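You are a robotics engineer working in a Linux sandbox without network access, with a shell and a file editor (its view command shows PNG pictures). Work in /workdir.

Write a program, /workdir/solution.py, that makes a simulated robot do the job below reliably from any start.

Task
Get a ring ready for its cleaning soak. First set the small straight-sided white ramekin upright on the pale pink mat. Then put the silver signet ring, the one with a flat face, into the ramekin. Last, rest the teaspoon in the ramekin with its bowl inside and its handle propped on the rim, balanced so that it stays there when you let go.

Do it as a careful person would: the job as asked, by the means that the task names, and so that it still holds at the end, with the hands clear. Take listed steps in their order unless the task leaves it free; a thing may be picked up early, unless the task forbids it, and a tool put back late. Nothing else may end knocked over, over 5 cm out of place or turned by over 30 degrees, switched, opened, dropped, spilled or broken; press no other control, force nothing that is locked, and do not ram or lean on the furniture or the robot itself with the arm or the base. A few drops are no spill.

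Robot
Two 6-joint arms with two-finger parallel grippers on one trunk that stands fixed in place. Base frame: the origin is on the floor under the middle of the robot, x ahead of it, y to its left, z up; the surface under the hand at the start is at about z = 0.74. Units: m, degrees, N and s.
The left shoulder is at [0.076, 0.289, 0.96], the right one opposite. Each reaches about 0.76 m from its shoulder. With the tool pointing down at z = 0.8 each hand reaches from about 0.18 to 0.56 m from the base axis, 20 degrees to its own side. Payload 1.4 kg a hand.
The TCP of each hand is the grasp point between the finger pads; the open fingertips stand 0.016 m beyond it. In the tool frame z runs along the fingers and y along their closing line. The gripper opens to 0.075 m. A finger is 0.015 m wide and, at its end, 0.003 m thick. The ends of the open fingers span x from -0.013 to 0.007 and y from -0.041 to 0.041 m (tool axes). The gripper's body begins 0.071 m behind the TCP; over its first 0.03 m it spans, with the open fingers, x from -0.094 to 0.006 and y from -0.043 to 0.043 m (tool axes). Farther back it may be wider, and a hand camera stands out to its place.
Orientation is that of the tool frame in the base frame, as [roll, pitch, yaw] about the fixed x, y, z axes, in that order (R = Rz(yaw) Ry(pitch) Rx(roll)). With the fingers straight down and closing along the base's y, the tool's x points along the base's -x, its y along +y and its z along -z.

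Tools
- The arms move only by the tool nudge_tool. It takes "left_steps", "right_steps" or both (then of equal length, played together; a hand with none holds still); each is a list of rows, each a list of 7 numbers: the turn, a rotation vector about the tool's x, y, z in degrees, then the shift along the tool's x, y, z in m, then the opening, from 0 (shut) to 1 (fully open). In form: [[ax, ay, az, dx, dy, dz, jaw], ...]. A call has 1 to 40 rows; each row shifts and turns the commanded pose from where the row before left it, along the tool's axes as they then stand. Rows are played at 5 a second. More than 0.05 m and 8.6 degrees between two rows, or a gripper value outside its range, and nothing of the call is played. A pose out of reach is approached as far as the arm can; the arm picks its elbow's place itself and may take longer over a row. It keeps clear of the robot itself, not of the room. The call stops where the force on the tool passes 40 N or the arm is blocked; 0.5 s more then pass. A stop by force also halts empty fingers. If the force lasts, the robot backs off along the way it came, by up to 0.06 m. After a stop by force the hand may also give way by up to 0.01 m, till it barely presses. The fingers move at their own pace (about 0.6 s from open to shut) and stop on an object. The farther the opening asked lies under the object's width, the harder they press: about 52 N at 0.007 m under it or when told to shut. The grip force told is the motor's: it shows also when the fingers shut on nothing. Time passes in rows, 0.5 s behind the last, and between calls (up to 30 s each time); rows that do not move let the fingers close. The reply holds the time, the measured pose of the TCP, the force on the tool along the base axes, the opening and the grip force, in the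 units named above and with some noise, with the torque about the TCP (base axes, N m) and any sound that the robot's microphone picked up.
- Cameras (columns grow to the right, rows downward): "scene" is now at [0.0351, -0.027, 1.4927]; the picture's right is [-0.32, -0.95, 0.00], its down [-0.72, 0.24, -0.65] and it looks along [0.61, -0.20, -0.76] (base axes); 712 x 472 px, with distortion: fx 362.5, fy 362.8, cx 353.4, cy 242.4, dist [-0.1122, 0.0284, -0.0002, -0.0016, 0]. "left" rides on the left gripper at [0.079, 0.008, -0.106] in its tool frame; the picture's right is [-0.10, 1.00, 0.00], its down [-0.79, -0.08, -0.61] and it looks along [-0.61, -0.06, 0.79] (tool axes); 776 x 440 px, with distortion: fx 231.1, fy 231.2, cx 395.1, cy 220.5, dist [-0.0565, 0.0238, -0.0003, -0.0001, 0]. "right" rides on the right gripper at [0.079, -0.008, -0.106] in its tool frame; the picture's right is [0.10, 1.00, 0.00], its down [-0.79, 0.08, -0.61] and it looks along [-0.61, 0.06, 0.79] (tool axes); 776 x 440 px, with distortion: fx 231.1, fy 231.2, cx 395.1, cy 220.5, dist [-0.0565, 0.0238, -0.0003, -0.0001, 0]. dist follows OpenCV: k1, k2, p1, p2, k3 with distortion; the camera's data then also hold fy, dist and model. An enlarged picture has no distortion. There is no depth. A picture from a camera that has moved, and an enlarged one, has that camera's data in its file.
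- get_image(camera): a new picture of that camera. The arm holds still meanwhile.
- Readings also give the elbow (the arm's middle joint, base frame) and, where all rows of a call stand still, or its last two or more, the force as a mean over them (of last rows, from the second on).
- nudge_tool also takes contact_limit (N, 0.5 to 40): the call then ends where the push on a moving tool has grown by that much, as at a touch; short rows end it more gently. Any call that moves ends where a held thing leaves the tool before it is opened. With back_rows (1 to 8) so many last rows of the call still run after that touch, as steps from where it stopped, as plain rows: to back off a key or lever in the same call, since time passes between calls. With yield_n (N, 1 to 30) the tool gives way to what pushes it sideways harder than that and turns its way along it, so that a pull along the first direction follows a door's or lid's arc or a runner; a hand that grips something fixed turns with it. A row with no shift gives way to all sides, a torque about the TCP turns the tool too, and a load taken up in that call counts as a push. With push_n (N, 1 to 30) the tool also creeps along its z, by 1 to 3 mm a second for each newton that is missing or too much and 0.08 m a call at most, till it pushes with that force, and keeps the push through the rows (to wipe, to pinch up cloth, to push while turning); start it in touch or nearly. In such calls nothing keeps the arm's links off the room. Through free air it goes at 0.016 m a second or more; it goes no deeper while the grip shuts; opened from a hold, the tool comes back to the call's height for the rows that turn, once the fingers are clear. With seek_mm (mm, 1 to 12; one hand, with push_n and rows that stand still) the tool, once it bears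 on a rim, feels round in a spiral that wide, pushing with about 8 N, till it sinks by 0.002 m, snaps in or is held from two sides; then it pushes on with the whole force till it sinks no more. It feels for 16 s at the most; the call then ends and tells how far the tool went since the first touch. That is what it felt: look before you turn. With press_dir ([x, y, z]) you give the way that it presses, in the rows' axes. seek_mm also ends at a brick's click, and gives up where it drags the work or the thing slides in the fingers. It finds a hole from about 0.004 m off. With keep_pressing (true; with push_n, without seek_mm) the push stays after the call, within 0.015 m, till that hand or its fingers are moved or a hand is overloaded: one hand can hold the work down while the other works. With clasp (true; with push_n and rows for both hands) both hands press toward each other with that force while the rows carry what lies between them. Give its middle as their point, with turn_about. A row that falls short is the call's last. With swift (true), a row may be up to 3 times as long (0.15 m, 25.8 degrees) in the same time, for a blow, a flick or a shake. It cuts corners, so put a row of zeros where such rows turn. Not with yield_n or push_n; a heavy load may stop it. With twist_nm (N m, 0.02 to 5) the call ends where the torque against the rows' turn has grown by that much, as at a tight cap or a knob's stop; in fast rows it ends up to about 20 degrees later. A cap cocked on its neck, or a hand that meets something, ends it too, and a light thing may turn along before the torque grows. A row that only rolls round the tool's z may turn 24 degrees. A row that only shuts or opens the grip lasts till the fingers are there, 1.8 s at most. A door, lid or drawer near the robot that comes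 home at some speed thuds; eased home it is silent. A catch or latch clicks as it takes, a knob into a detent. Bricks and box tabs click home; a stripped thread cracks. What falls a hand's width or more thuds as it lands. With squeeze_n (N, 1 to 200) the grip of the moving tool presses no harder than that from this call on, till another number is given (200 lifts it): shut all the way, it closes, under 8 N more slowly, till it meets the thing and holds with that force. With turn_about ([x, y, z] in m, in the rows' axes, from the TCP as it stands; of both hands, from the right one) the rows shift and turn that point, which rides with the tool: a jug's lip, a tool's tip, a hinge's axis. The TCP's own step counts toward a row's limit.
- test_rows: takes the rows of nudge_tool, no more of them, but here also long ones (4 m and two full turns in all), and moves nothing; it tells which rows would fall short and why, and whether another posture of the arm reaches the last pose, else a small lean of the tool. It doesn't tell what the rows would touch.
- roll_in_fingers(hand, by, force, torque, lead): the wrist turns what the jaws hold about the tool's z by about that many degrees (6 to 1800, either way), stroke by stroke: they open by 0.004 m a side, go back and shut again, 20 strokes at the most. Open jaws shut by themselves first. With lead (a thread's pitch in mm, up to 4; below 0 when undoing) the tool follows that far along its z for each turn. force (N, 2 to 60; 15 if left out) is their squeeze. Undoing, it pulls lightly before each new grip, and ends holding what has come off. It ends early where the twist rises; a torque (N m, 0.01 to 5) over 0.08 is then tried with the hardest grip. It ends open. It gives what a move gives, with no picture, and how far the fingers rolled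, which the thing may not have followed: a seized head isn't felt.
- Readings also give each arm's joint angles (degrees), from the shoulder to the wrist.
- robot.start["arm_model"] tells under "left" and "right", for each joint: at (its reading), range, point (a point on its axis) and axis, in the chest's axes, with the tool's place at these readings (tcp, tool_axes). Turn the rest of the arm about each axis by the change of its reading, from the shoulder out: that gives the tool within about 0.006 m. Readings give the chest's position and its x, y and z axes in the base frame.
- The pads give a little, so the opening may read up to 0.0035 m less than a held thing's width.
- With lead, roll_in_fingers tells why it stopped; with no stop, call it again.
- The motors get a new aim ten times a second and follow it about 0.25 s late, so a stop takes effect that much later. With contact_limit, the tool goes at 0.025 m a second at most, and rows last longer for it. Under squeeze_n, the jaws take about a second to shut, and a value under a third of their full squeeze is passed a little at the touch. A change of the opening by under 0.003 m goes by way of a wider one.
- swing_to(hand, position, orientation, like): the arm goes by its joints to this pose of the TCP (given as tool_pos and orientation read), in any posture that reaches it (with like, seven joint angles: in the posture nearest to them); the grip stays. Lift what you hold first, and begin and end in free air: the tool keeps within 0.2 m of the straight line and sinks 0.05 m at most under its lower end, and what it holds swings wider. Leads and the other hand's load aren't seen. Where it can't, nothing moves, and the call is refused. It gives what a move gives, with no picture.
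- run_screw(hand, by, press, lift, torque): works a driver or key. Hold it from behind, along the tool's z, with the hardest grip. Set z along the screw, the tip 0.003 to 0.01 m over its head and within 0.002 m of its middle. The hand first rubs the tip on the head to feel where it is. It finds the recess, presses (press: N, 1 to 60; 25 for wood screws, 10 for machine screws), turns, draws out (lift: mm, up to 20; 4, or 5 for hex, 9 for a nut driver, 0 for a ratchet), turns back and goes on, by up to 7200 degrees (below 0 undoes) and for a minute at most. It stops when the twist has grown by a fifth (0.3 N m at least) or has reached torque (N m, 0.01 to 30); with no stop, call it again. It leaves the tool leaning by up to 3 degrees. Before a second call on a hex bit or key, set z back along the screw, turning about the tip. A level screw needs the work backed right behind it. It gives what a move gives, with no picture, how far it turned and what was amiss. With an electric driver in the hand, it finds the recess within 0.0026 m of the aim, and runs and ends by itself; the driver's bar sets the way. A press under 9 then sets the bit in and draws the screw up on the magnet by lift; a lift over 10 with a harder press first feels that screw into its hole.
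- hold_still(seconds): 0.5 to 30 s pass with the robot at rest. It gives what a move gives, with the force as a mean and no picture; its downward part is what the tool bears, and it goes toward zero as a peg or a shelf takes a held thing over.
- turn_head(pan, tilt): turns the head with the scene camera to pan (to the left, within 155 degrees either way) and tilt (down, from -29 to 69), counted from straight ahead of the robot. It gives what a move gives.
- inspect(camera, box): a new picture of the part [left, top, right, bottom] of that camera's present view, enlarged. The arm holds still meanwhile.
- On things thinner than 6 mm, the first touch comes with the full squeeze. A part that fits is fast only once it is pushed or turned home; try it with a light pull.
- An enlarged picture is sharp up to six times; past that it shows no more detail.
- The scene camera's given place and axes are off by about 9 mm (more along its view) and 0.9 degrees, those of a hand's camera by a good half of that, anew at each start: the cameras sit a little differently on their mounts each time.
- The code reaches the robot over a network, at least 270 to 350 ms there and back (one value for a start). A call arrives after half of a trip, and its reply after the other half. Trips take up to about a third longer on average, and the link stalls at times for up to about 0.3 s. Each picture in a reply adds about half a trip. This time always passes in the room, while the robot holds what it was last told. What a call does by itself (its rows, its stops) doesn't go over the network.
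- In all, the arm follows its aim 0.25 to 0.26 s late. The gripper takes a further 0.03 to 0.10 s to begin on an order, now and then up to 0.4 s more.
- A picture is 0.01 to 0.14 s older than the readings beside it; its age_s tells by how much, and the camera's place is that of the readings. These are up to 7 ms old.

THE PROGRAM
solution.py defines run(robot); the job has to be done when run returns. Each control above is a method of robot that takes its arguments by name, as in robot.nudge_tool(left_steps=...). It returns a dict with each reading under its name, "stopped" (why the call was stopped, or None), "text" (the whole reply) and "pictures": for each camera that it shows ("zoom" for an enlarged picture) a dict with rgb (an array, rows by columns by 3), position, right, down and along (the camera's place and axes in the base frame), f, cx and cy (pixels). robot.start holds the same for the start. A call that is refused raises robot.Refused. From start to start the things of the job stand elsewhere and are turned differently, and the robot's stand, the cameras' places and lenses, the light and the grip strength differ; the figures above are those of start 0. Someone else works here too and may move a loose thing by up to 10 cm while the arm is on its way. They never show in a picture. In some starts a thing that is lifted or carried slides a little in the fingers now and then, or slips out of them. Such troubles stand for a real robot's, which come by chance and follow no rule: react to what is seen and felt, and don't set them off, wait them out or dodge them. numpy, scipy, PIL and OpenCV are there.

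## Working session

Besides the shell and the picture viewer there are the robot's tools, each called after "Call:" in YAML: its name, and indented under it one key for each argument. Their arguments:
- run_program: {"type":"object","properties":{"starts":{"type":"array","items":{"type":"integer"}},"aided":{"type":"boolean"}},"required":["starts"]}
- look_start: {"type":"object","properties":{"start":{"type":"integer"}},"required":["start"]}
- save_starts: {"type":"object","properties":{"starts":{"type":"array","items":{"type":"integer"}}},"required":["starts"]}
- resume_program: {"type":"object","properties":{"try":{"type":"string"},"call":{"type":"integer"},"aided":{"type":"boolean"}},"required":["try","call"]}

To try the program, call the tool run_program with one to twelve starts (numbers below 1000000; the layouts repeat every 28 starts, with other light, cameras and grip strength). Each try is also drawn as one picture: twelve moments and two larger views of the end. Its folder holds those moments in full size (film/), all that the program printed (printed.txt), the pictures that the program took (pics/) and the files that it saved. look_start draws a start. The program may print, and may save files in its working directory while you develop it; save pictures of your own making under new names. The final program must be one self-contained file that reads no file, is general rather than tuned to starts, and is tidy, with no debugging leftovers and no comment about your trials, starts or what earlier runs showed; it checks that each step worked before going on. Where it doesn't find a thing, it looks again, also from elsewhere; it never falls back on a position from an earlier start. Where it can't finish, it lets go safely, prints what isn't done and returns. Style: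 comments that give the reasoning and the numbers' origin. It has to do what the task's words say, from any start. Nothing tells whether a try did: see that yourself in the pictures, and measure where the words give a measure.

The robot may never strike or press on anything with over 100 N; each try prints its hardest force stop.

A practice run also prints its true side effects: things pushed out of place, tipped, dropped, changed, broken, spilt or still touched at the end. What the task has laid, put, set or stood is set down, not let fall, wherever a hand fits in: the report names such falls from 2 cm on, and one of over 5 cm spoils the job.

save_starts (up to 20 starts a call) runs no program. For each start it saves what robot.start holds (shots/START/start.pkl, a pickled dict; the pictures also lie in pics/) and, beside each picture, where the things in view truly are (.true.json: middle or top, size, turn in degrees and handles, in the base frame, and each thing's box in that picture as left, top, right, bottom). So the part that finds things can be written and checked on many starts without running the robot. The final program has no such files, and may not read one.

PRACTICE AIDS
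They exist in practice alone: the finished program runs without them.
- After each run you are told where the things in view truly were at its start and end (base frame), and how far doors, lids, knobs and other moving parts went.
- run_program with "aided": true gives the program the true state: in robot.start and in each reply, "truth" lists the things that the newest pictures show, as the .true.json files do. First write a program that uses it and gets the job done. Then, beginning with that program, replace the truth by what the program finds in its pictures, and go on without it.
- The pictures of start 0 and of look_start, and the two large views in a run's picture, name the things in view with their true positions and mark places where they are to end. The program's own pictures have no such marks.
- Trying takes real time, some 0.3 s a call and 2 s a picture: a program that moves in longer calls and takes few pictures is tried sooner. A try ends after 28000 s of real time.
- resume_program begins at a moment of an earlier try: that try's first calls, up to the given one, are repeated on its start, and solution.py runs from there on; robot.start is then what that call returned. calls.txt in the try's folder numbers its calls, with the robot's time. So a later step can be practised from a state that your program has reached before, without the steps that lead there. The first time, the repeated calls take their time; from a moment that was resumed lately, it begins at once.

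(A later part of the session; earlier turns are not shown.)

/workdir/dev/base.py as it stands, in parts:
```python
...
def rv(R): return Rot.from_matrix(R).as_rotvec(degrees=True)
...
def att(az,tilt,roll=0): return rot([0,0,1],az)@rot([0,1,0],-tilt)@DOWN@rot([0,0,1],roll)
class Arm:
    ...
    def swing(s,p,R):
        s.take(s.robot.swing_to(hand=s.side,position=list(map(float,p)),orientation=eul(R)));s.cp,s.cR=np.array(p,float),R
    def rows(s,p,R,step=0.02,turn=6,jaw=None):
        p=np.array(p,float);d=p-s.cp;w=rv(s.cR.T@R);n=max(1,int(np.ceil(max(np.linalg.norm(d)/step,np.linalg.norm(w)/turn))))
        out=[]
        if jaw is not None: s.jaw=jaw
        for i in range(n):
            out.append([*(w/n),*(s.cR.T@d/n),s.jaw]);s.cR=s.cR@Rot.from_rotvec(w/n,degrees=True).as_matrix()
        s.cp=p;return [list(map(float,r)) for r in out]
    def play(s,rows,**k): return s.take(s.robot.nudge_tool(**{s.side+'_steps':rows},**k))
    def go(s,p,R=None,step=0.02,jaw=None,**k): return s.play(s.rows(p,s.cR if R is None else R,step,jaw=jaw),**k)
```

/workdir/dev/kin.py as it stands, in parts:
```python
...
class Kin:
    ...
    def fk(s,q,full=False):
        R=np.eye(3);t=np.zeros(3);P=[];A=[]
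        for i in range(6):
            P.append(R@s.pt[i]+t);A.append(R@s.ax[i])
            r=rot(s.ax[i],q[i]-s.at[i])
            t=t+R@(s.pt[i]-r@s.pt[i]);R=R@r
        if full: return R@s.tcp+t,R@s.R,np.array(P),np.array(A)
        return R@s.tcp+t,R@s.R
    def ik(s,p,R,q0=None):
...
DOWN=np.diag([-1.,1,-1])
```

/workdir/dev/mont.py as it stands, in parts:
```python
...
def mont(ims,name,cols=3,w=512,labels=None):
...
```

View /workdir/v/a.jpg

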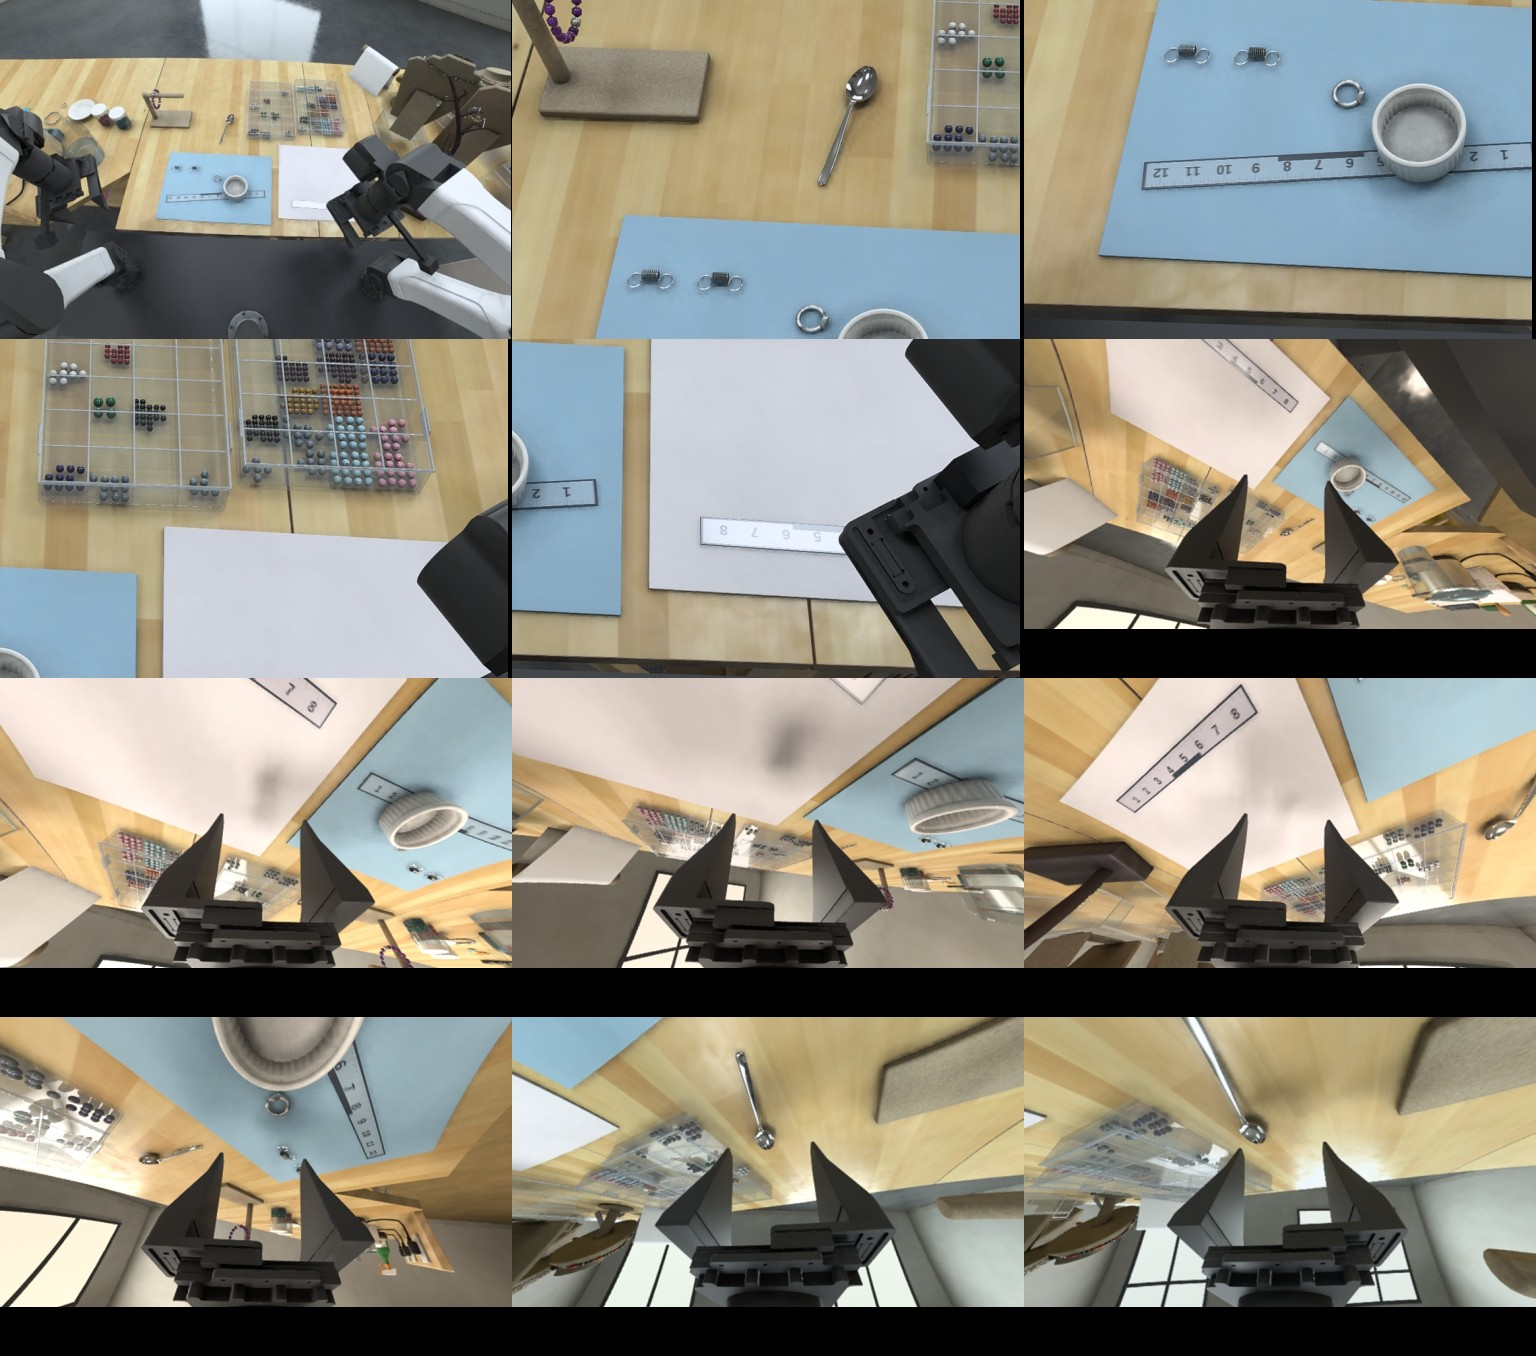

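```bash
cd /workdir; cat > dev/reg.py <<'E'
import cv2,numpy as np
from scipy.spatial.transform import Rotation as Rot
from scipy.optimize import least_squares
from scipy.ndimage import map_coordinates
class View:
    def __init__(s,p):
        s.rgb=p['rgb'];s.c=np.array(p['position'],float);A=np.column_stack([p['right'],p['down'],p['along']])
        u,_,v=np.linalg.svd(A);s.R=u@v
        s.f=np.array([p['f'],p.get('fy',p['f'])]);s.pp=np.array([p['cx'],p['cy']]);s.k=np.array(p.get('dist',np.zeros(5)),float)
    def proj(s,X,c=None,R=None):
        d=(np.asarray(X)-(s.c if c is None else c))@(s.R if R is None else R)
        z=np.maximum(d[...,2],1e-4);x=d[...,0]/z;y=d[...,1]/z;r=x*x+y*y
        k1,k2,p1,p2,k3=s.k;g=1+r*(k1+r*(k2+r*k3))
        return np.stack([x*g+2*p1*x*y+p2*(r+2*x*x),y*g+p1*(r+2*y*y)+2*p2*x*y],-1)*s.f+s.pp
    def inside(s,uv,m=3): return (uv[...,0]>m)&(uv[...,1]>m)&(uv[...,0]<s.rgb.shape[1]-1-m)&(uv[...,1]<s.rgb.shape[0]-1-m)
def samp(im,uv): return map_coordinates(im,[uv[...,1],uv[...,0]],order=1,mode='nearest')
def warm(rgb):
    f=cv2.GaussianBlur(rgb.astype(np.float32),(0,0),0.7)+8
    return np.log(f[...,0]/f[...,2])
def matpts(c,size,yaw,step=0.006):
    a=np.radians(yaw);u=np.array([np.cos(a),np.sin(a),0]);v=np.array([-u[1],u[0],0]);P=[];N=[]
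    for n,t,h,l in((u,v,size[0],size[1]),(-u,v,size[0],size[1]),(v,u,size[1],size[0]),(-v,u,size[1],size[0])):
        for k in np.arange(-l/2+0.006,l/2-0.005,step): P.append(np.r_[c[:2],0.744]+n*h/2+t*k);N.append(n)
    return np.array(P),np.array(N)
def register(V,mats,hand=True,dbg=None):
    W=warm(V.rgb);G=cv2.GaussianBlur(V.rgb.max(2).astype(np.float32),(0,0),1)
    P=np.vstack([m[0] for m in mats]);N=np.vstack([m[1] for m in mats]);lev=np.concatenate([np.full(len(m[0]),m[2]) for m in mats])
    P=P.copy();P[:,2]-=0.004*(((V.c-P)*N).sum(1)>0)
    T=np.cross(N,[0,0,1.])
    x=np.zeros(6);pose=lambda x:(V.c+x[:3],Rot.from_rotvec(x[3:]).as_matrix()@V.R)
    for rng in (45,25,10,4,3):
        c,R=pose(x);uv=V.proj(P,c,R);t=V.proj(P+T*1e-3,c,R)-uv;n=np.stack([t[:,1],-t[:,0]],1);n/=np.linalg.norm(n,axis=1)[:,None]+1e-9
        n*=np.sign(((V.proj(P+N*1e-3,c,R)-uv)*n).sum(1))[:,None]
        ok=V.inside(uv)&((P-c)@R[:,2]>0.03)
        s=np.arange(-rng-4,rng+4.1,0.5);L=uv[:,None]+s[None,:,None]*n[:,None]
        w=samp(W,L);g=samp(G,L)*V.inside(L,1)
        i=np.arange(8,len(s)-8);a=(w[:,i-8]+w[:,i-5])/2;b=(w[:,i+8]+w[:,i+5])/2
        good=(np.abs(a-lev[:,None])<0.22)&(b>0.25)&(b-a>0.2)&(np.minimum(g[:,i-8],g[:,i+8])>100)
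        d=(w[:,i+2]-w[:,i-2])*good
        j=d.argmax(1);ok&=d.max(1)>0.06
        Q=uv+s[i[j]][:,None]*n
        def res(x):
            c,R=pose(x);return np.r_[((V.proj(P[ok],c,R)-Q[ok])*n[ok]).sum(1),x[:3]/0.02*2,x[3:]/0.08*2]
        x=least_squares(res,x,loss='soft_l1' if rng>20 else 'cauchy',f_scale=max(rng/8,0.7),x_scale=[.01]*3+[.05]*3).x
    r=res(x)[:-6]
    if dbg is not None:
        im=V.rgb.copy()
        for q in Q[ok]: cv2.circle(im,tuple(int(round(k)) for k in q),2,(255,0,0),-1)
        for q in V.proj(P,*pose(x)): 
            if V.inside(q): cv2.circle(im,tuple(int(round(k)) for k in q),1,(0,160,0),-1)
        dbg.append(im)
    return pose(x),ok.sum(),np.median(np.abs(r)) if len(r) else 9
E
cat > /tmp/a.py <<'E'
import sys; sys.path.insert(0,'/workdir/dev')
from base import *; from mont import *; from reg import *
out={}
for st in (3,31,59):
    D=pickle.load(open(f'runs/005_start{st}/D.pkl','rb'))
    mats=[(*matpts([0.388,-0.2483],[0.325,0.275],88.5),0.03),(*matpts([0.358,0.118],[0.36,0.245],89.0),-0.33)]
    dbg=[];out[st]=[]
    V=View(D['scene'][0]);(c,R),n,e=register(V,mats,dbg=dbg);print('scene',(c-V.c)*1000,rv(R@V.R.T),n,e)
    for side,p,Rt,q,pic in D['hand']:
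        V=View(pic);(c,R),n,e=register(V,mats,dbg=dbg)
        E=R@V.R.T;tp=c+E@(p-V.c)
        out[st].append((side,p,Rt,q,tp,E@Rt,n,e))
        if st!=59: print(side[0],p.round(2),'dTCP',((tp-p)*1000).round(1),'base',rv(E).round(1),'tool',rv(Rt.T@E@Rt).round(1),n,round(e,2))
    if st==31: mont([dbg[i] for i in (0,1,3,4,5,6,11,14,16,20,21,24)],'a')
pickle.dump(out,open('/tmp/poses.pkl','wb'))
E
python3 /tmp/a.py
```

```text
scene [-21.0806   4.3712  16.92  ] [-0.012   0.2323 -0.006 ] 313 0.012188677771192353
r [ 0.33 -0.12  0.95] dTCP [-1.   1.4  0.4] base [-0.6 -2.   0.1] tool [ 1.5 -1.4 -0.1] 286 0.01
r [ 0.4  -0.15  0.88] dTCP [-2.8  1.8  0.3] base [-0.8 -2.   0.4] tool [ 1.5 -1.6 -0.4] 266 0.01
r [ 0.4  -0.15  0.82] dTCP [-2.4  1.5  0.5] base [-0.8 -2.1  0.4] tool [ 1.5 -1.7 -0.4] 192 0.03
r [ 0.4  -0.15  0.82] dTCP [ 2.3  0.9 -0.7] base [-0.6 -1.7  0.1] tool [ 1.  -1.4 -0.5] 199 0.03
r [ 0.4  -0.15  0.82] dTCP [-2.3  2.9  0.6] base [-1.  -1.9  0.5] tool [-0.5 -2.1 -0.5] 183 0.01
r [ 0.4  -0.15  0.82] dTCP [ 1.1 -1.   1.1] base [-0.8 -1.9  0.2] tool [ 2.   0.4 -0.2] 154 0.01
r [ 0.4  -0.15  0.82] dTCP [-2.5  1.3  0.4] base [-0.8 -2.   0.5] tool [ 1.5 -1.6 -0.5] 197 0.07
r [ 0.38 -0.    0.84] dTCP [-0.9  1.8 -1.2] base [-0.6 -2.   0.1] tool [ 1.7 -1.2 -0.1] 202 0.01
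r [ 0.38 -0.    0.82] dTCP [-1.4  1.1 -0.2] base [-0.7 -1.8 -0.2] tool [ 1.7 -0.9 -0.2] 185 0.02
r [0.4  0.12 0.84] dTCP [-2.1  1.4 -1.4] base [-0.5 -2.  -0.4] tool [ 1.9 -0.9 -0.3] 110 0.01
r [0.4  0.12 0.82] dTCP [-1.8  0.9 -1.8] base [-0.5 -2.  -0.3] tool [ 1.8 -0.9 -0.4] 109 0.01
r [0.36 0.05 0.91] dTCP [-4.1  3.8 -1.7] base [-0.5 -2.   0.2] tool [ 1.8 -1.  -0.4] 179 0.01
r [ 0.33 -0.12  0.95] dTCP [-1.4  2.6  0.7] base [-0.7 -1.8  0.4] tool [ 1.5 -1.2 -0.4] 283 0.01
l [0.33 0.15 0.95] dTCP [0.8 4.8 1.7] base [-1.1 -0.5  1.4] tool [ 0.8 -1.  -1.4] 288 0.02
l [0.42 0.15 0.88] dTCP [1.1 5.4 2.6] base [-1.2 -0.1  0.9] tool [ 1.1 -0.5 -0.9] 259 0.04
l [0.42 0.15 0.83] dTCP [1.7 6.5 2.6] base [-1.2 -0.1  1. ] tool [ 1.1 -0.5 -1.1] 194 0.25
l [0.42 0.15 0.82] dTCP [3.9 5.6 2.1] base [-1.3 -0.1  1.4] tool [ 0.2 -1.3 -1.4] 126 0.01
l [0.42 0.15 0.82] dTCP [-3.2  2.9  4.4] base [-1.  0.  1.] tool [ 0.7  0.7 -1. ] 110 0.01
l [0.42 0.15 0.82] dTCP [1.9 7.6 2.6] base [-1.2 -0.2  1.3] tool [ 1.  -0.6 -1.3] 195 0.04
l [0.55 0.13 0.86] dTCP [1.4 9.1 2.6] base [-1.2  0.9  0.5] tool [ 1.2  0.4 -1. ] 128 0.03
l [0.58 0.13 0.82] dTCP [ 1.4 10.1  2.9] base [-1.   1.   0.6] tool [ 0.9  0.6 -1. ] 94 0.03
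l [0.58 0.13 0.81] dTCP [4.3 5.1 0.9] base [-1.6  0.3  0.9] tool [ 0.3 -1.3 -1.2] 159 0.01
l [0.58 0.13 0.81] dTCP [-4.7  1.4  0.7] base [0.2 0.  0.5] tool [-0.2 -0.2 -0.5] 43 0.02
l [0.62 0.13 0.8 ] dTCP [1.1 0.6 1.3] base [-0.4 -0.1  0.6] tool [-0.  -0.2 -0.7] 6 0.03
l [ 0.42 -0.05  0.84] dTCP [3.6 8.5 1. ] base [-0.6  0.4  0.8] tool [ 0.4 -0.1 -1. ] 222 0.03
l [0.33 0.15 0.95] dTCP [0.4 3.4 1.5] base [-1.1 -0.3  1.1] tool [ 0.8 -0.8 -1.1] 285 0.01
scene [1.2628 4.6143 8.4794] [-1.3633  0.8317  1.3061] 274 0.023958684021455255
r [ 0.33 -0.12  0.95] dTCP [-4.  -4.2 -5. ] base [-0.4 -1.7  0.1] tool [ 1.2 -1.3 -0.1] 293 0.01
r [ 0.4  -0.15  0.88] dTCP [-6.7 -3.2 -5.3] base [-0.6 -1.8  0.5] tool [ 1.2 -1.5 -0.5] 276 0.02
r [ 0.4  -0.15  0.83] dTCP [-6.4 -3.2 -5.4] base [-0.6 -1.9  0.4] tool [ 1.3 -1.6 -0.4] 200 0.05
r [ 0.4  -0.15  0.82] dTCP [ 1.7 -2.9 -8. ] base [-0.4 -1.5  0.2] tool [ 0.7 -1.2 -0.5] 200 0.06
r [ 0.4  -0.15  0.82] dTCP [-8.   3.7 -5.6] base [-0.6 -2.   0.5] tool [-0.8 -1.9 -0.5] 189 0.01
r [ 0.4  -0.15  0.81] dTCP [ 2.7 -6.8 -4.2] base [-0.9 -1.7  0.2] tool [ 1.8  0.6 -0.1] 165 0.01
r [ 0.4  -0.15  0.82] dTCP [-6.  -3.3 -5.3] base [-0.7 -1.9  0.5] tool [ 1.3 -1.6 -0.5] 203 0.11
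r [ 0.38 -0.    0.84] dTCP [-2.5 -3.9 -6.6] base [-0.5 -1.6  0.1] tool [ 1.4 -0.9 -0.1] 210 0.02
r [ 0.38 -0.    0.82] dTCP [-1.9 -3.7 -7.1] base [-0.6 -1.5 -0.2] tool [ 1.4 -0.8 -0.2] 192 0.01
r [0.4  0.12 0.85] dTCP [-1.9 -2.4 -8.4] base [-0.5 -1.8 -0.2] tool [ 1.6 -0.8 -0.4] 112 0.01
r [0.4  0.12 0.82] dTCP [-1.1 -3.1 -8.5] base [-0.5 -1.7 -0.3] tool [ 1.6 -0.8 -0.3] 111 0.0
r [0.36 0.05 0.91] dTCP [-4.1 -1.8 -7.8] base [-0.4 -1.8  0.3] tool [ 1.6 -0.8 -0.5] 187 0.01
r [ 0.33 -0.12  0.95] dTCP [-4.5 -3.1 -5.1] base [-0.5 -1.7  0.4] tool [ 1.3 -1.3 -0.4] 288 0.01
l [0.33 0.15 0.95] dTCP [ 1.3  2.  -1.8] base [-1.5  0.2  1.6] tool [ 1.4 -0.6 -1.6] 283 0.01
l [0.42 0.15 0.88] dTCP [ 2.   2.7 -1. ] base [-1.8  0.3  1.1] tool [ 1.8 -0.3 -1.1] 253 0.03
l [0.42 0.15 0.83] dTCP [ 2.2  2.9 -0.8] base [-1.8  0.3  1.1] tool [ 1.8 -0.3 -1.1] 190 0.34
l [0.42 0.15 0.82] dTCP [ 0.2  3.9 -1. ] base [-1.2  0.3  1.6] tool [ 0.5 -1.1 -1.6] 123 0.02
l [0.42 0.15 0.82] dTCP [-0.5  3.6  0.3] base [-1.6 -0.4  1.2] tool [ 1.5  0.8 -1.2] 104 0.01
l [0.42 0.15 0.82] dTCP [ 3.2  5.3 -1. ] base [-1.8  0.3  1.5] tool [ 1.8 -0.3 -1.5] 191 0.41
l [0.55 0.13 0.86] dTCP [3.  5.3 0.4] base [-1.8  1.1  0.4] tool [ 1.8  0.4 -1.1] 118 0.03
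l [0.58 0.13 0.83] dTCP [2.7 5.9 1. ] base [-1.7  0.9  0.4] tool [ 1.7  0.3 -1.1] 94 0.02
l [0.58 0.13 0.81] dTCP [ 2.3  2.4 -2.8] base [-1.3  1.1  0.9] tool [ 1.  -1.  -1.3] 160 0.03
l [0.58 0.13 0.81] dTCP [-1.1 -0.7 -0.8] base [-0.4 -0.4  0.5] tool [ 0.5 -0.1 -0.5] 42 0.0
l [0.62 0.13 0.8 ] dTCP [ 1.6 -0.4  2.7] base [-0.6 -0.1  0.4] tool [ 0.3 -0.3 -0.6] 6 0.01
l [ 0.42 -0.05  0.84] dTCP [ 3.7  5.3 -2.6] base [-0.9  1.1  0.8] tool [ 1.2  0.1 -1.2] 224 0.02
l [0.33 0.15 0.95] dTCP [ 0.8  0.5 -1.8] base [-1.6  0.2  1.3] tool [ 1.5 -0.6 -1.3] 282 0.01
scene [-16.8354  -2.1457  26.34  ] [-0.2838  0.5749 -0.0447] 309 0.008812502347897712
```

```bash
cd /workdir; cat > solution.py <<'E'
import sys; sys.path.insert(0,'/workdir/dev')
from base import *
out=open('out.txt','w')
def log(*a): print(*a,file=out,flush=True)
def run(robot):
    T={t['name']:t for t in robot.start['truth']}
    L,R=Arm(robot,'left'),Arm(robot,'right'); P={}
    def st(tag,A): log(tag,A.r['stopped'],'p',A.p,'lag',((A.p-A.cp)*1000).round(1),rv(A.R@A.cR.T).round(1),'F',A.F,'w',A.w,A.r[A.side+'_grip_force'],[l for l in A.r['text'].split('\n') if 'sound' in l or 'heard' in l])
    def pic(n,cam,box=None):
        P[n]=(robot.inspect(camera=cam,box=box)['pictures']['zoom'] if box else robot.get_image(camera=cam)['pictures'][cam]); P[n]['tool']=(L.p,L.R,R.p,R.R)
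    def grip(A,j,**k): A.jaw=j; A.play([[0,0,0,0,0,0,j]],**k)
    L.go([0.36,0.10,0.85],DOWN,0.03); R.go([0.36,-0.08,0.9],att(80,30),0.03)
    pic('side','right'); pic('sidez','right',[270,100,510,300])
    pic('tipsL','left',[290,150,490,260])
    grip(L,0); st('shut',L); pic('tipsLc','left',[290,150,490,260]); 
    L.go([0.36,0.10,0.85],att(-90,0),0.03,jaw=0.3); pic('front','right',[270,100,510,300]); st('0.3',L)
    L.go([0.25,0.3,0.95],DOWN,0.03,jaw=1)
    # ramekin
    c=np.array(T['bead dish']['centre']); Rr=att(50,8); g=c+Rr[:,1]*-0.034
    R.go([g[0],g[1],0.83],Rr,0.03,jaw=0.45); st('over',R); pic('ram0','right')
    R.go([g[0],g[1],0.772],step=0.01); st('down',R); pic('ram1','right')
    grip(R,0,squeeze_n=30); st('grip',R); pic('ram2','right')
    R.go([g[0],g[1],0.81],step=0.01); st('lift',R); pic('ram3','right')
    Rr=att(25,8); d=np.array([0.40,-0.19,0])+Rr[:,1]*-0.034
    R.go([d[0],d[1],0.80],Rr,0.015); st('carry',R); pic('ram4','right')
    for z in (0.785,0.778,0.772,0.767,0.762): R.go([d[0],d[1],z],step=0.005); st('lower',R)
    grip(R,0.4); st('open',R); R.go([d[0],d[1],0.85],step=0.02); pic('ram5','right')
    # ring
    c=np.array(T['silver signet ring']['centre']); Rr=att(50,15)
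    g=c-Rr[:,2]*0.016+Rr[:,0]*0.003; 
    R.go([g[0],g[1],0.80],Rr,0.03,jaw=0.6); st('over',R); pic('ring0','right')
    for z in (0.775,0.765,0.760,0.755,0.75): R.go([g[0],g[1],z],step=0.005); st('lower',R)
    pic('ring1','right',[290,130,490,260])
    grip(R,0,squeeze_n=20); st('grip',R); pic('ring2','right',[290,130,490,260])
    R.go([g[0],g[1],0.82],step=0.01); st('lift',R); pic('ring3','right',[290,130,490,260])
    Rr=att(20,15); g=np.array([0.40,-0.19,0])-Rr[:,2]*0.016
    R.go([g[0],g[1],0.82],Rr,0.02); st('carry',R); pic('ring4','right')
    for z in (0.79,0.775,0.765,0.760,0.755): R.go([g[0],g[1],z],step=0.005); st('lower',R)
    pic('ring5','right')
    grip(R,0.5); st('open',R); R.go([g[0],g[1],0.85],step=0.01); pic('ring6','right')
    # spoon
    c=np.array(T['bead spoon']['centre']); Rr=att(-15,22)
    g=c-Rr[:,2]*0.016
    L.go([g[0],g[1],0.82],Rr,0.03,jaw=0.45); st('over',L); pic('sp0','left')
    for z in (0.78,0.765,0.757,0.75,0.745): L.go([g[0],g[1],z],step=0.005); st('lower',L)
    pic('sp1','left'); grip(L,0,squeeze_n=30); st('grip',L); pic('sp2','left')
    L.go([g[0],g[1],0.80],step=0.01); st('lift',L); pic('sp3','left')
    L.go([0.40,0.12,0.83],att(0,22),0.02); st('carry',L)
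    R.go([0.38,-0.08,0.87],att(80,30),0.03,jaw=1); pic('sp4','right'); pic('sp5','right',[250,80,530,260])
    L.go([0.40,0.12,0.755],step=0.005); st('down',L); grip(L,0.4); L.go([0.40,0.12,0.85]); L.go([0.25,0.3,0.95],DOWN,0.03,jaw=1)
    R.go([0.40,0.04,0.815],att(80,35),0.03,jaw=1); pic('sp6','right'); pic('sp7','right',[250,80,530,260])
    pickle.dump(P,open('P.pkl','wb'))
E
```

```text
(no output)
```

Call:
run_program:
  starts: [3]
  aided: true

```text
start 3: the program ran to its end; ended at 113 s after 74 calls; force stops 0; side effects: none; picture: runs/006_start3/film.png
truly, at the start (base frame, m): bead dish middle [0.343, 0.054, 0.763], turned -61.0 degrees; pink bead mat middle [0.388, -0.248, 0.742], turned 89.0 degrees; silver signet ring middle [0.385, 0.119, 0.748], turned -108.0 degrees; bead spoon middle [0.591, 0.106, 0.747], turned -15.0 degrees; long ruler middle [0.32, 0.118, 0.745], turned 95.0 degrees; blue bead mat middle [0.358, 0.118, 0.742], turned 89.0 degrees; spring bead stopper middle [0.417, 0.2, 0.749], turned 90.0 degrees; short ruler middle [0.3, -0.235, 0.745], turned 88.0 degrees; spring bead stopper middle [0.417, 0.26, 0.749], turned 90.0 degrees; silver loop earring middle [0.403, -0.406, 1.122], turned 90.0 degrees; silver disc earring middle [0.369, -0.459, 1.134], turned 90.0 degrees; purple bracelet middle [0.63, 0.345, 0.852], turned 90.0 degrees; far bead box lid middle [0.679, -0.06, 0.778], turned to -0.0 degrees (shut 0.0, open 115.0); wire script pendant middle [0.366, -0.481, 1.108], turned 90.0 degrees; far bead box middle [0.679, -0.059, 0.758], turned 90.0 degrees; bracelet arm middle [0.63, 0.32, 0.81], turned 90.0 degrees
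truly, at the end (base frame, m): bead dish middle [0.353, 0.004, 0.763], turned -78.0 degrees; pink bead mat middle [0.388, -0.248, 0.742], turned 89.0 degrees; silver signet ring middle [0.385, 0.119, 0.748], turned -108.0 degrees; bead spoon middle [0.648, 0.07, 0.747], turned -27.0 degrees; long ruler middle [0.32, 0.119, 0.745], turned 95.0 degrees; blue bead mat middle [0.358, 0.118, 0.742], turned 89.0 degrees; spring bead stopper middle [0.417, 0.2, 0.749], turned 90.0 degrees; spring bead stopper middle [0.417, 0.26, 0.749], turned 90.0 degrees; navy blue bead middle [0.567, 0.02, 0.748], turned 22.0 degrees; navy blue bead middle [0.567, 0.009, 0.748], turned 138.0 degrees; navy blue bead middle [0.567, 0.0, 0.748], turned -62.0 degrees; grey bead middle [0.557, -0.033, 0.748], turned -125.0 degrees; navy blue bead middle [0.567, -0.011, 0.748], turned -102.0 degrees; navy blue bead middle [0.577, 0.019, 0.748], turned -20.0 degrees; grey bead middle [0.557, -0.044, 0.748], turned 106.0 degrees; navy blue bead middle [0.577, 0.009, 0.748], turned -68.0 degrees
truly, parts that move: far bead box lid turns from 0 (shut) to 115 (open) degrees: -0 at the start, -0 to -0 on the way, -0 at the end; rear top drawer slides from 0 (shut) to 305 (open) mm: 0 at the start, 0 to 0 on the way, 0 at the end; near bead box lid turns from 0 (shut) to 115 (open) degrees: -0 at the start, -0 to -0 on the way, -0 at the end
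```

```bash
cd /workdir; cat runs/006_start3/out.txt; python3 - <<'E'
import sys; sys.path.insert(0,'/workdir/dev')
from base import *; from mont import *
P=pickle.load(open('runs/006_start3/P.pkl','rb'))
k=['side','sidez','tipsL','tipsLc','front','ram0','ram1','ring0','ring1','sp0','sp1','sp2']
mont([P[i]['rgb'] for i in k],'a',labels=k)
E
```

```text
shut None p [0.359  0.0988 0.8517] lag [-1.  -1.2  1.7] [-0.1  0.3  0. ] F [-3.2  1.9  0.1] w 0.0002 35.7 []
0.3 None p [0.3609 0.1016 0.8472] lag [ 0.9  1.6 -2.8] [0.4 0.6 0.7] F [ 2.7 -1.5  1.1] w 0.0219 0.0 []
over None p [0.3694 0.0308 0.833 ] lag [ 0.4 -1.3  3. ] [ 0.7 -0.2  0.1] F [-6.8 -7.3 -0.6] w 0.0343 0.1 []
down None p [0.3715 0.0337 0.7789] lag [2.5 1.6 6.9] [ 1.  -0.4  0.1] F [ 0.8 -0.6  1.9] w 0.0343 0.1 []
grip None p [0.3691 0.0323 0.7774] lag [0.1 0.2 5.4] [0.7 0.4 0. ] F [0.4 0.1 3.1] w 0.0067 44.1 []
lift None p [0.3648 0.0252 0.7975] lag [ -4.2  -6.9 -12.5] [-0.9  1.4 -0.1] F [-0.1 -1.1 -4.1] w 0.0062 42.4 []
carry stopped in row 9 (right hand): the held thing left the tool; the commanded pose is now the measured one p [ 0.3854 -0.0717  0.8004] lag [-29.  149.1   0.4] [-0.5  0.8 15. ] F [-3.5 -3.2 -0.9] w 0.0 14.2 []
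lower None p [ 0.3884 -0.0682  0.791 ] lag [-26.  152.6   6. ] [ 0.   0.  15.1] F [-2.2 -1.4  2.1] w 0.0 13.8 []
lower None p [ 0.3876 -0.0686  0.7834] lag [-26.8 152.2   5.4] [-0.1  0.1 15.1] F [1.  0.5 1.2] w 0.0 13.5 []
lower None p [ 0.3882 -0.0684  0.7774] lag [-26.2 152.4   5.4] [-0.1  0.2 15.1] F [1.4 0.5 1.1] w 0.0 14.1 []
lower None p [ 0.3875 -0.0685  0.7719] lag [-26.9 152.3   4.9] [-0.1  0.2 15.1] F [-0.2 -0.6  1.5] w 0.0 13.9 []
lower None p [ 0.3873 -0.0691  0.7668] lag [-27.1 151.7   4.8] [-0.3  0.4 15. ] F [-3.3 -2.5  3.3] w 0.0 13.6 []
open None p [ 0.3865 -0.0695  0.7647] lag [-27.9 151.3   2.7] [-0.3  0.4 15. ] F [-1.2 -1.   0.8] w 0.0302 0.2 []
over None p [0.3101 0.133  0.8233] lag [-70.4  19.4  23.3] [-1.8  2.4  6.1] F [-0.4 -3.1  0.7] w 0.0449 0.1 []
lower None p [0.3103 0.1347 0.8003] lag [-70.2  21.1  25.3] [-1.5  2.2  6.1] F [ 0.6 -1.   2.1] w 0.0449 0.1 []
lower None p [0.3094 0.1339 0.7885] lag [-71.1  20.3  23.5] [-1.7  2.2  6.1] F [-0.2  0.3  2.2] w 0.0449 0.0 []
lower None p [0.3098 0.1338 0.7853] lag [-70.7  20.2  25.3] [-1.6  2.2  6.1] F [-0.9 -0.9  1.4] w 0.0449 0.0 []
lower None p [0.3096 0.1337 0.78  ] lag [-70.9  20.1  25. ] [-1.6  2.2  6.1] F [3.1 3.9 1.3] w 0.0449 0.0 []
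lower None p [0.3087 0.133  0.7754] lag [-71.8  19.4  25.4] [-1.8  2.3  6.1] F [-1.1 -1.8  1.9] w 0.0449 0.0 []
grip None p [0.3085 0.1322 0.772 ] lag [-72.   18.6  22. ] [-1.7  2.2  6.1] F [0.1 0.2 0.9] w 0.0008 0.1 []
lift None p [0.31   0.1308 0.8222] lag [-70.5  17.2   2.2] [-2.9  3.1  6. ] F [-2.7 -5.2 -2.8] w 0.0008 0.0 []
carry None p [ 0.3594 -0.1655  0.8394] lag [-36.7  25.9  19.4] [-2.6  2.9  5.9] F [ 5.1  4.3 -1. ] w 0.0008 0.1 []
lower None p [ 0.3586 -0.1684  0.8165] lag [-37.5  23.   26.5] [-2.3  1.9  6. ] F [-1.7 -0.1  1.1] w 0.0008 0.2 []
lower None p [ 0.3574 -0.1694  0.799 ] lag [-38.7  22.   24. ] [-2.4  2.   6. ] F [-0.6  0.6  2.2] w 0.0008 0.0 []
lower None p [ 0.3567 -0.1695  0.7904] lag [-39.4  21.9  25.4] [-2.4  2.   6. ] F [-0.4 -0.2  2.3] w 0.0008 0.0 []
lower None p [ 0.3569 -0.1695  0.7853] lag [-39.2  21.9  25.3] [-2.3  1.9  6. ] F [2.  2.4 2. ] w 0.0008 0.1 []
lower None p [ 0.3564 -0.1696  0.7807] lag [-39.7  21.8  25.7] [-2.3  1.9  6. ] F [-0.3  0.9  1.8] w 0.0008 0.2 []
open None p [ 0.355  -0.17    0.7794] lag [-41.1  21.4  24.4] [-2.3  2.1  6. ] F [0.3 1.1 1.7] w 0.038 0.0 []
over None p [0.5873 0.1043 0.8259] lag [ 2.1 -3.3  5.9] [-0.6 -0.3  0. ] F [ 4.1 -2.   0. ] w 0.0337 0.0 []
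lower None p [0.5882 0.1045 0.7892] lag [ 3.  -3.1  9.2] [-0.6 -0.7 -0.2] F [-2.3  0.5  2. ] w 0.0337 0.1 []
lower None p [0.5865 0.1049 0.7735] lag [ 1.3 -2.7  8.5] [-0.4 -0.5 -0.1] F [-1.7  0.8  1.9] w 0.0337 0.0 []
lower None p [0.588  0.1053 0.7662] lag [ 2.8 -2.3  9.2] [-0.6 -0.7 -0.2] F [ 7.5 -2.3  1.5] w 0.0337 0.0 []
lower None p [0.5879 0.104  0.7598] lag [ 2.7 -3.6  9.8] [-0.5 -0.7 -0.2] F [-3.1  0.7  2. ] w 0.0337 0.0 []
lower None p [0.5883 0.1039 0.7584] lag [ 3.1 -3.7 13.4] [-0.6 -0.8 -0.3] F [ 2.1 -1.5  3.8] w 0.0337 0.0 []
grip None p [0.5895 0.1026 0.7583] lag [ 4.3 -5.  13.3] [-0.8 -1.1 -0.3] F [-3.4  1.9  2.8] w 0.0 42.9 []
lift None p [0.5815 0.1069 0.7876] lag [ -3.7  -0.7 -12.4] [ 0.1  1.3 -0.3] F [ 2.7 -0.8 -2.4] w 0.0 43.0 []
carry None p [0.4004 0.1217 0.8267] lag [ 0.4  1.7 -3.3] [ 0.3  0.6 -0.8] F [ 5.2 -2.7 -1.1] w 0.0 43.1 []
down None p [0.4018 0.1175 0.7607] lag [ 1.8 -2.5  5.7] [-0.5 -0.4 -0.5] F [-0.1 -0.1  1.8] w 0.0 43.3 []
```

View /workdir/v/a.jpg

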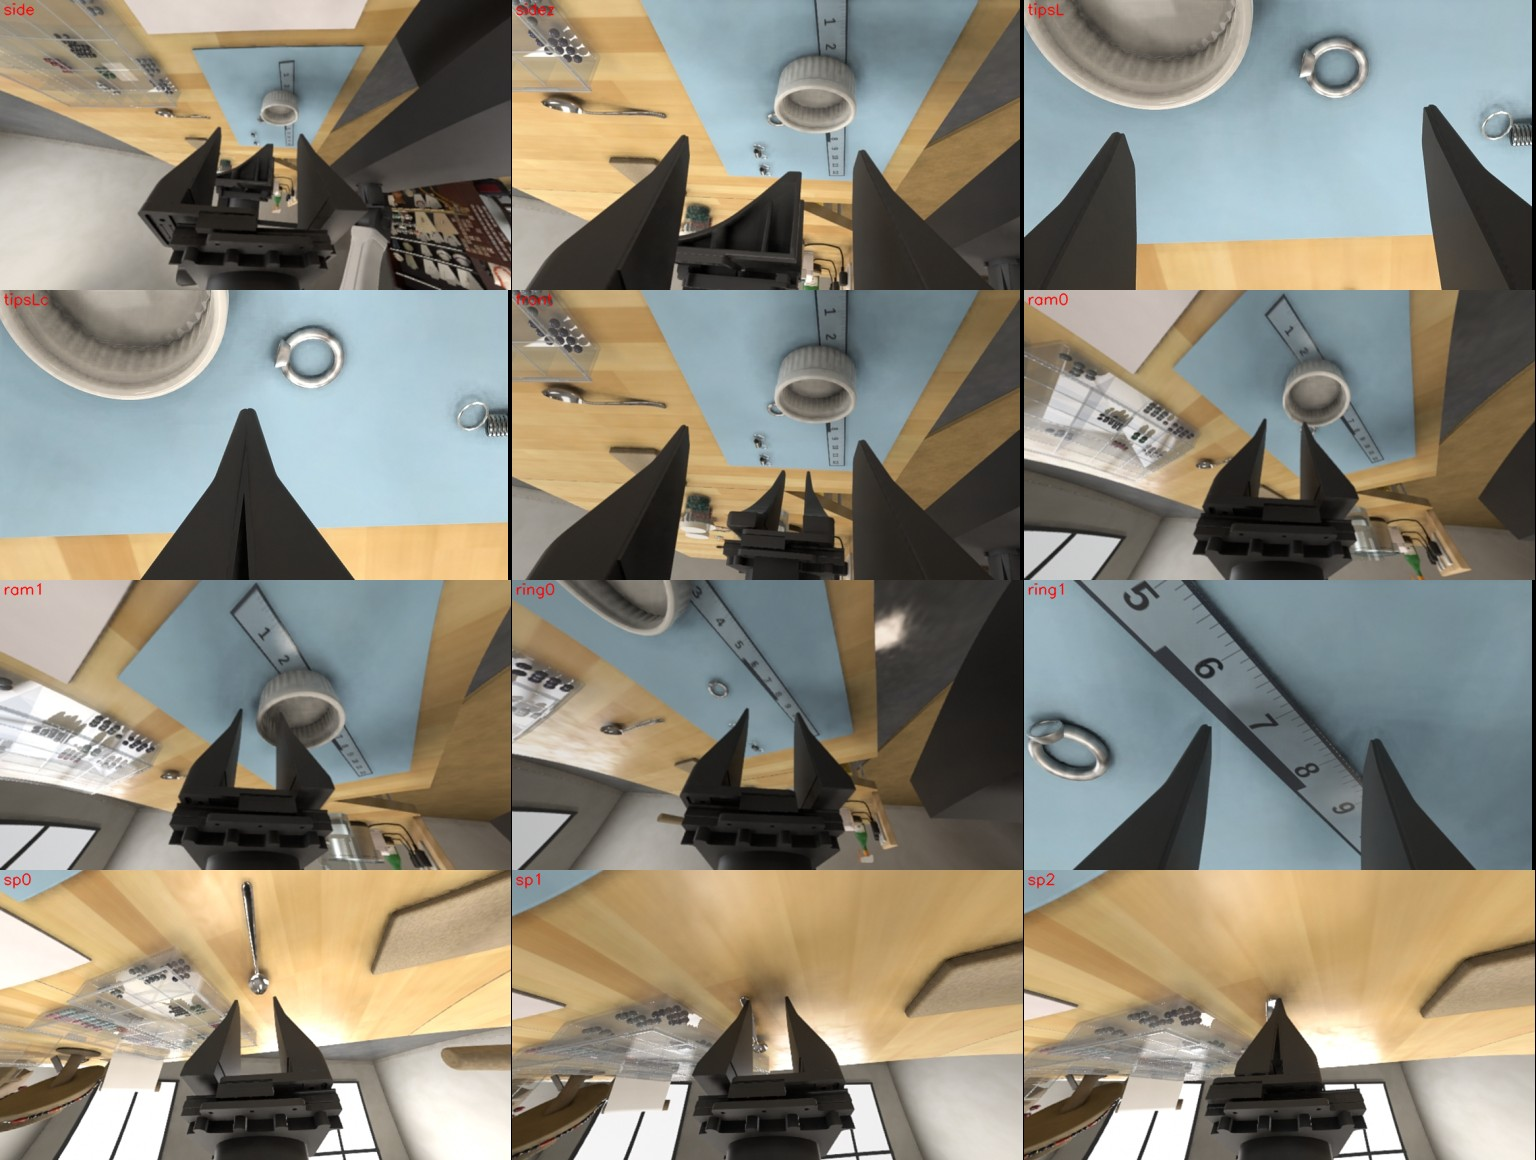

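```bash
cd /workdir; python3 - <<'E'
import sys; sys.path.insert(0,'/workdir/dev')
from base import *; from mont import *; from reg import *
P=pickle.load(open('runs/006_start3/P.pkl','rb'))
def plane(pic,o,a,b,ra,rb,res=0.0003):
    V=View(pic);A,B=np.meshgrid(np.arange(*ra,res),np.arange(*rb,res));uv=V.proj(o+A[...,None]*a+B[...,None]*b).astype(np.float32)
    im=cv2.remap((255*(V.rgb/255.)**0.6).astype(np.uint8),uv[...,0],uv[...,1],cv2.INTER_CUBIC)
    for g in np.arange(-0.1,0.1,0.01):
        x=int((g-ra[0])/res);y=int((g-rb[0])/res)
        if 0<=x<im.shape[1]: im[::4,x]=(255,0,0) if abs(g)<1e-6 else (255,255,0)
        if 0<=y<im.shape[0]: im[y,::4]=(255,0,0) if abs(g)<1e-6 else (255,255,0)
    return im
p,R=P['sidez']['tool'][:2]
a=plane(P['sidez'],p-R[:,1]*0.0385,R[:,0],R[:,2],(-0.1,0.04),(-0.06,0.04))
p,R=P['front']['tool'][:2]
b=plane(P['front'],p,R[:,1],R[:,2],(-0.07,0.07),(-0.06,0.04))
c=[P[k]['rgb'][100:320,250:560] for k in ('ram2','ram3','ram4','sp3')]
mont([a,b]+c,'a',w=500)
E
```

```text
(no output)
```

View /workdir/v/a.jpg

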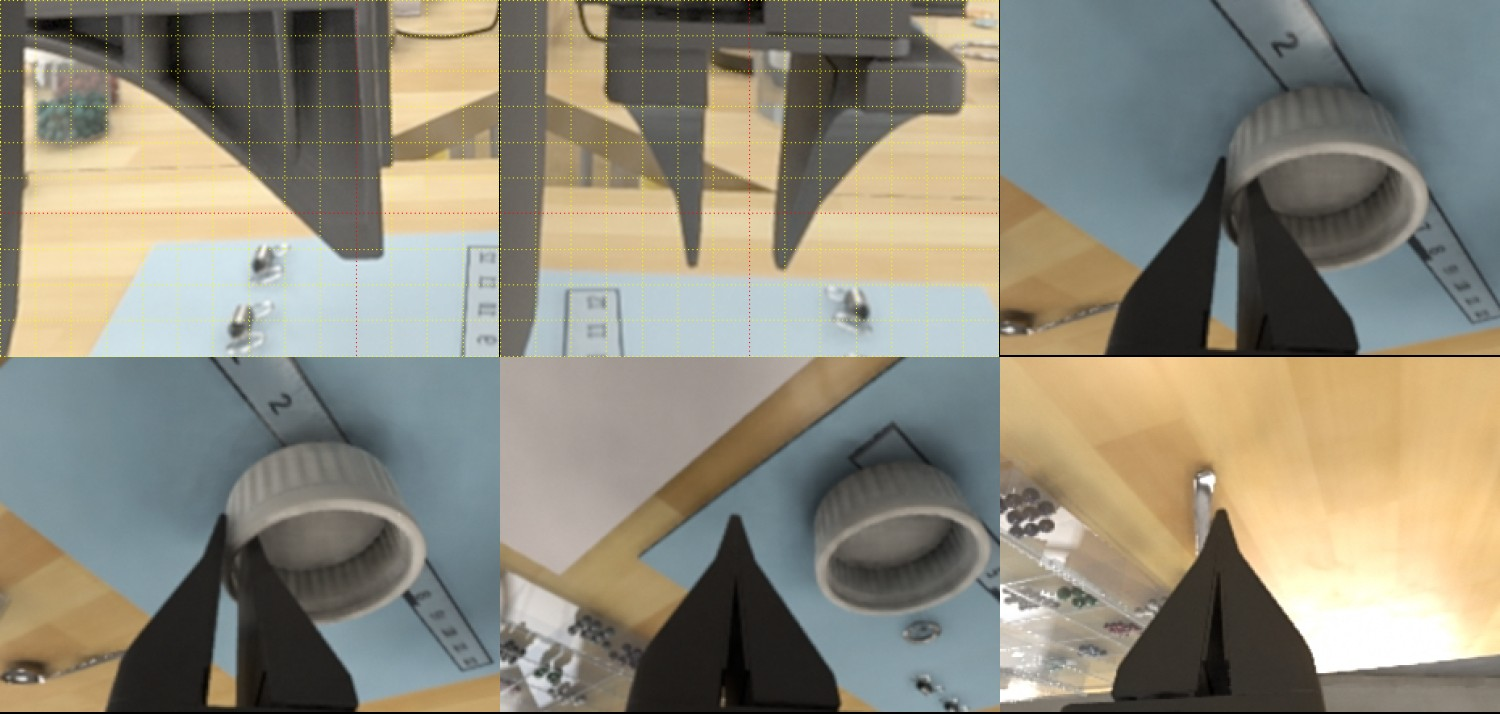

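```bash
cd /workdir; cat > solution.py <<'E'
import sys; sys.path.insert(0,'/workdir/dev')
from base import *
def run(robot):
    L,R=Arm(robot,'left'),Arm(robot,'right')
    L.swing([0.17,0.36,0.98],att(25,0)); R.swing([0.15,-0.25,0.96],att(28,0))
    rng=np.random.default_rng(1); log=[]
    for A,cs in ((R,[([0.36,-0.17,0.83],att(20,20)),([0.38,0.0,0.83],att(45,5))]),(L,[([0.40,0.15,0.83],att(-25,10)),([0.60,0.13,0.83],att(-18,30))])):
      for p,Rr in cs:
        A.go(p,Rr,0.03); q0,_=A.kin.ik(A.cp,A.cR,A.q); q=q0.copy()
        for k in range(22):
            qn=q0+rng.uniform(-1,1,6)*np.array([2.5,2.5,3,3,3,3])
            if A.kin.fk(qn)[0][2]<0.80: continue
            qb=A.q.copy(); rows=[]
            n=(2,5)[k%2]
            for i in range(1,n+1): rows+=A.rows(*A.kin.fk(q+(qn-q)*i/n),step=0.045,turn=8)
            A.play(rows); log.append((A.side,p,n,qn-q,qn,qb,A.q.copy(),A.p-A.cp)); q=qn
      if A is R: R.go([0.15,-0.25,0.96],att(28,0),0.03)
    pickle.dump(log,open('log.pkl','wb'))
E
cat > dev/trim.sh <<'E'
E
```

```text
(no output)
```

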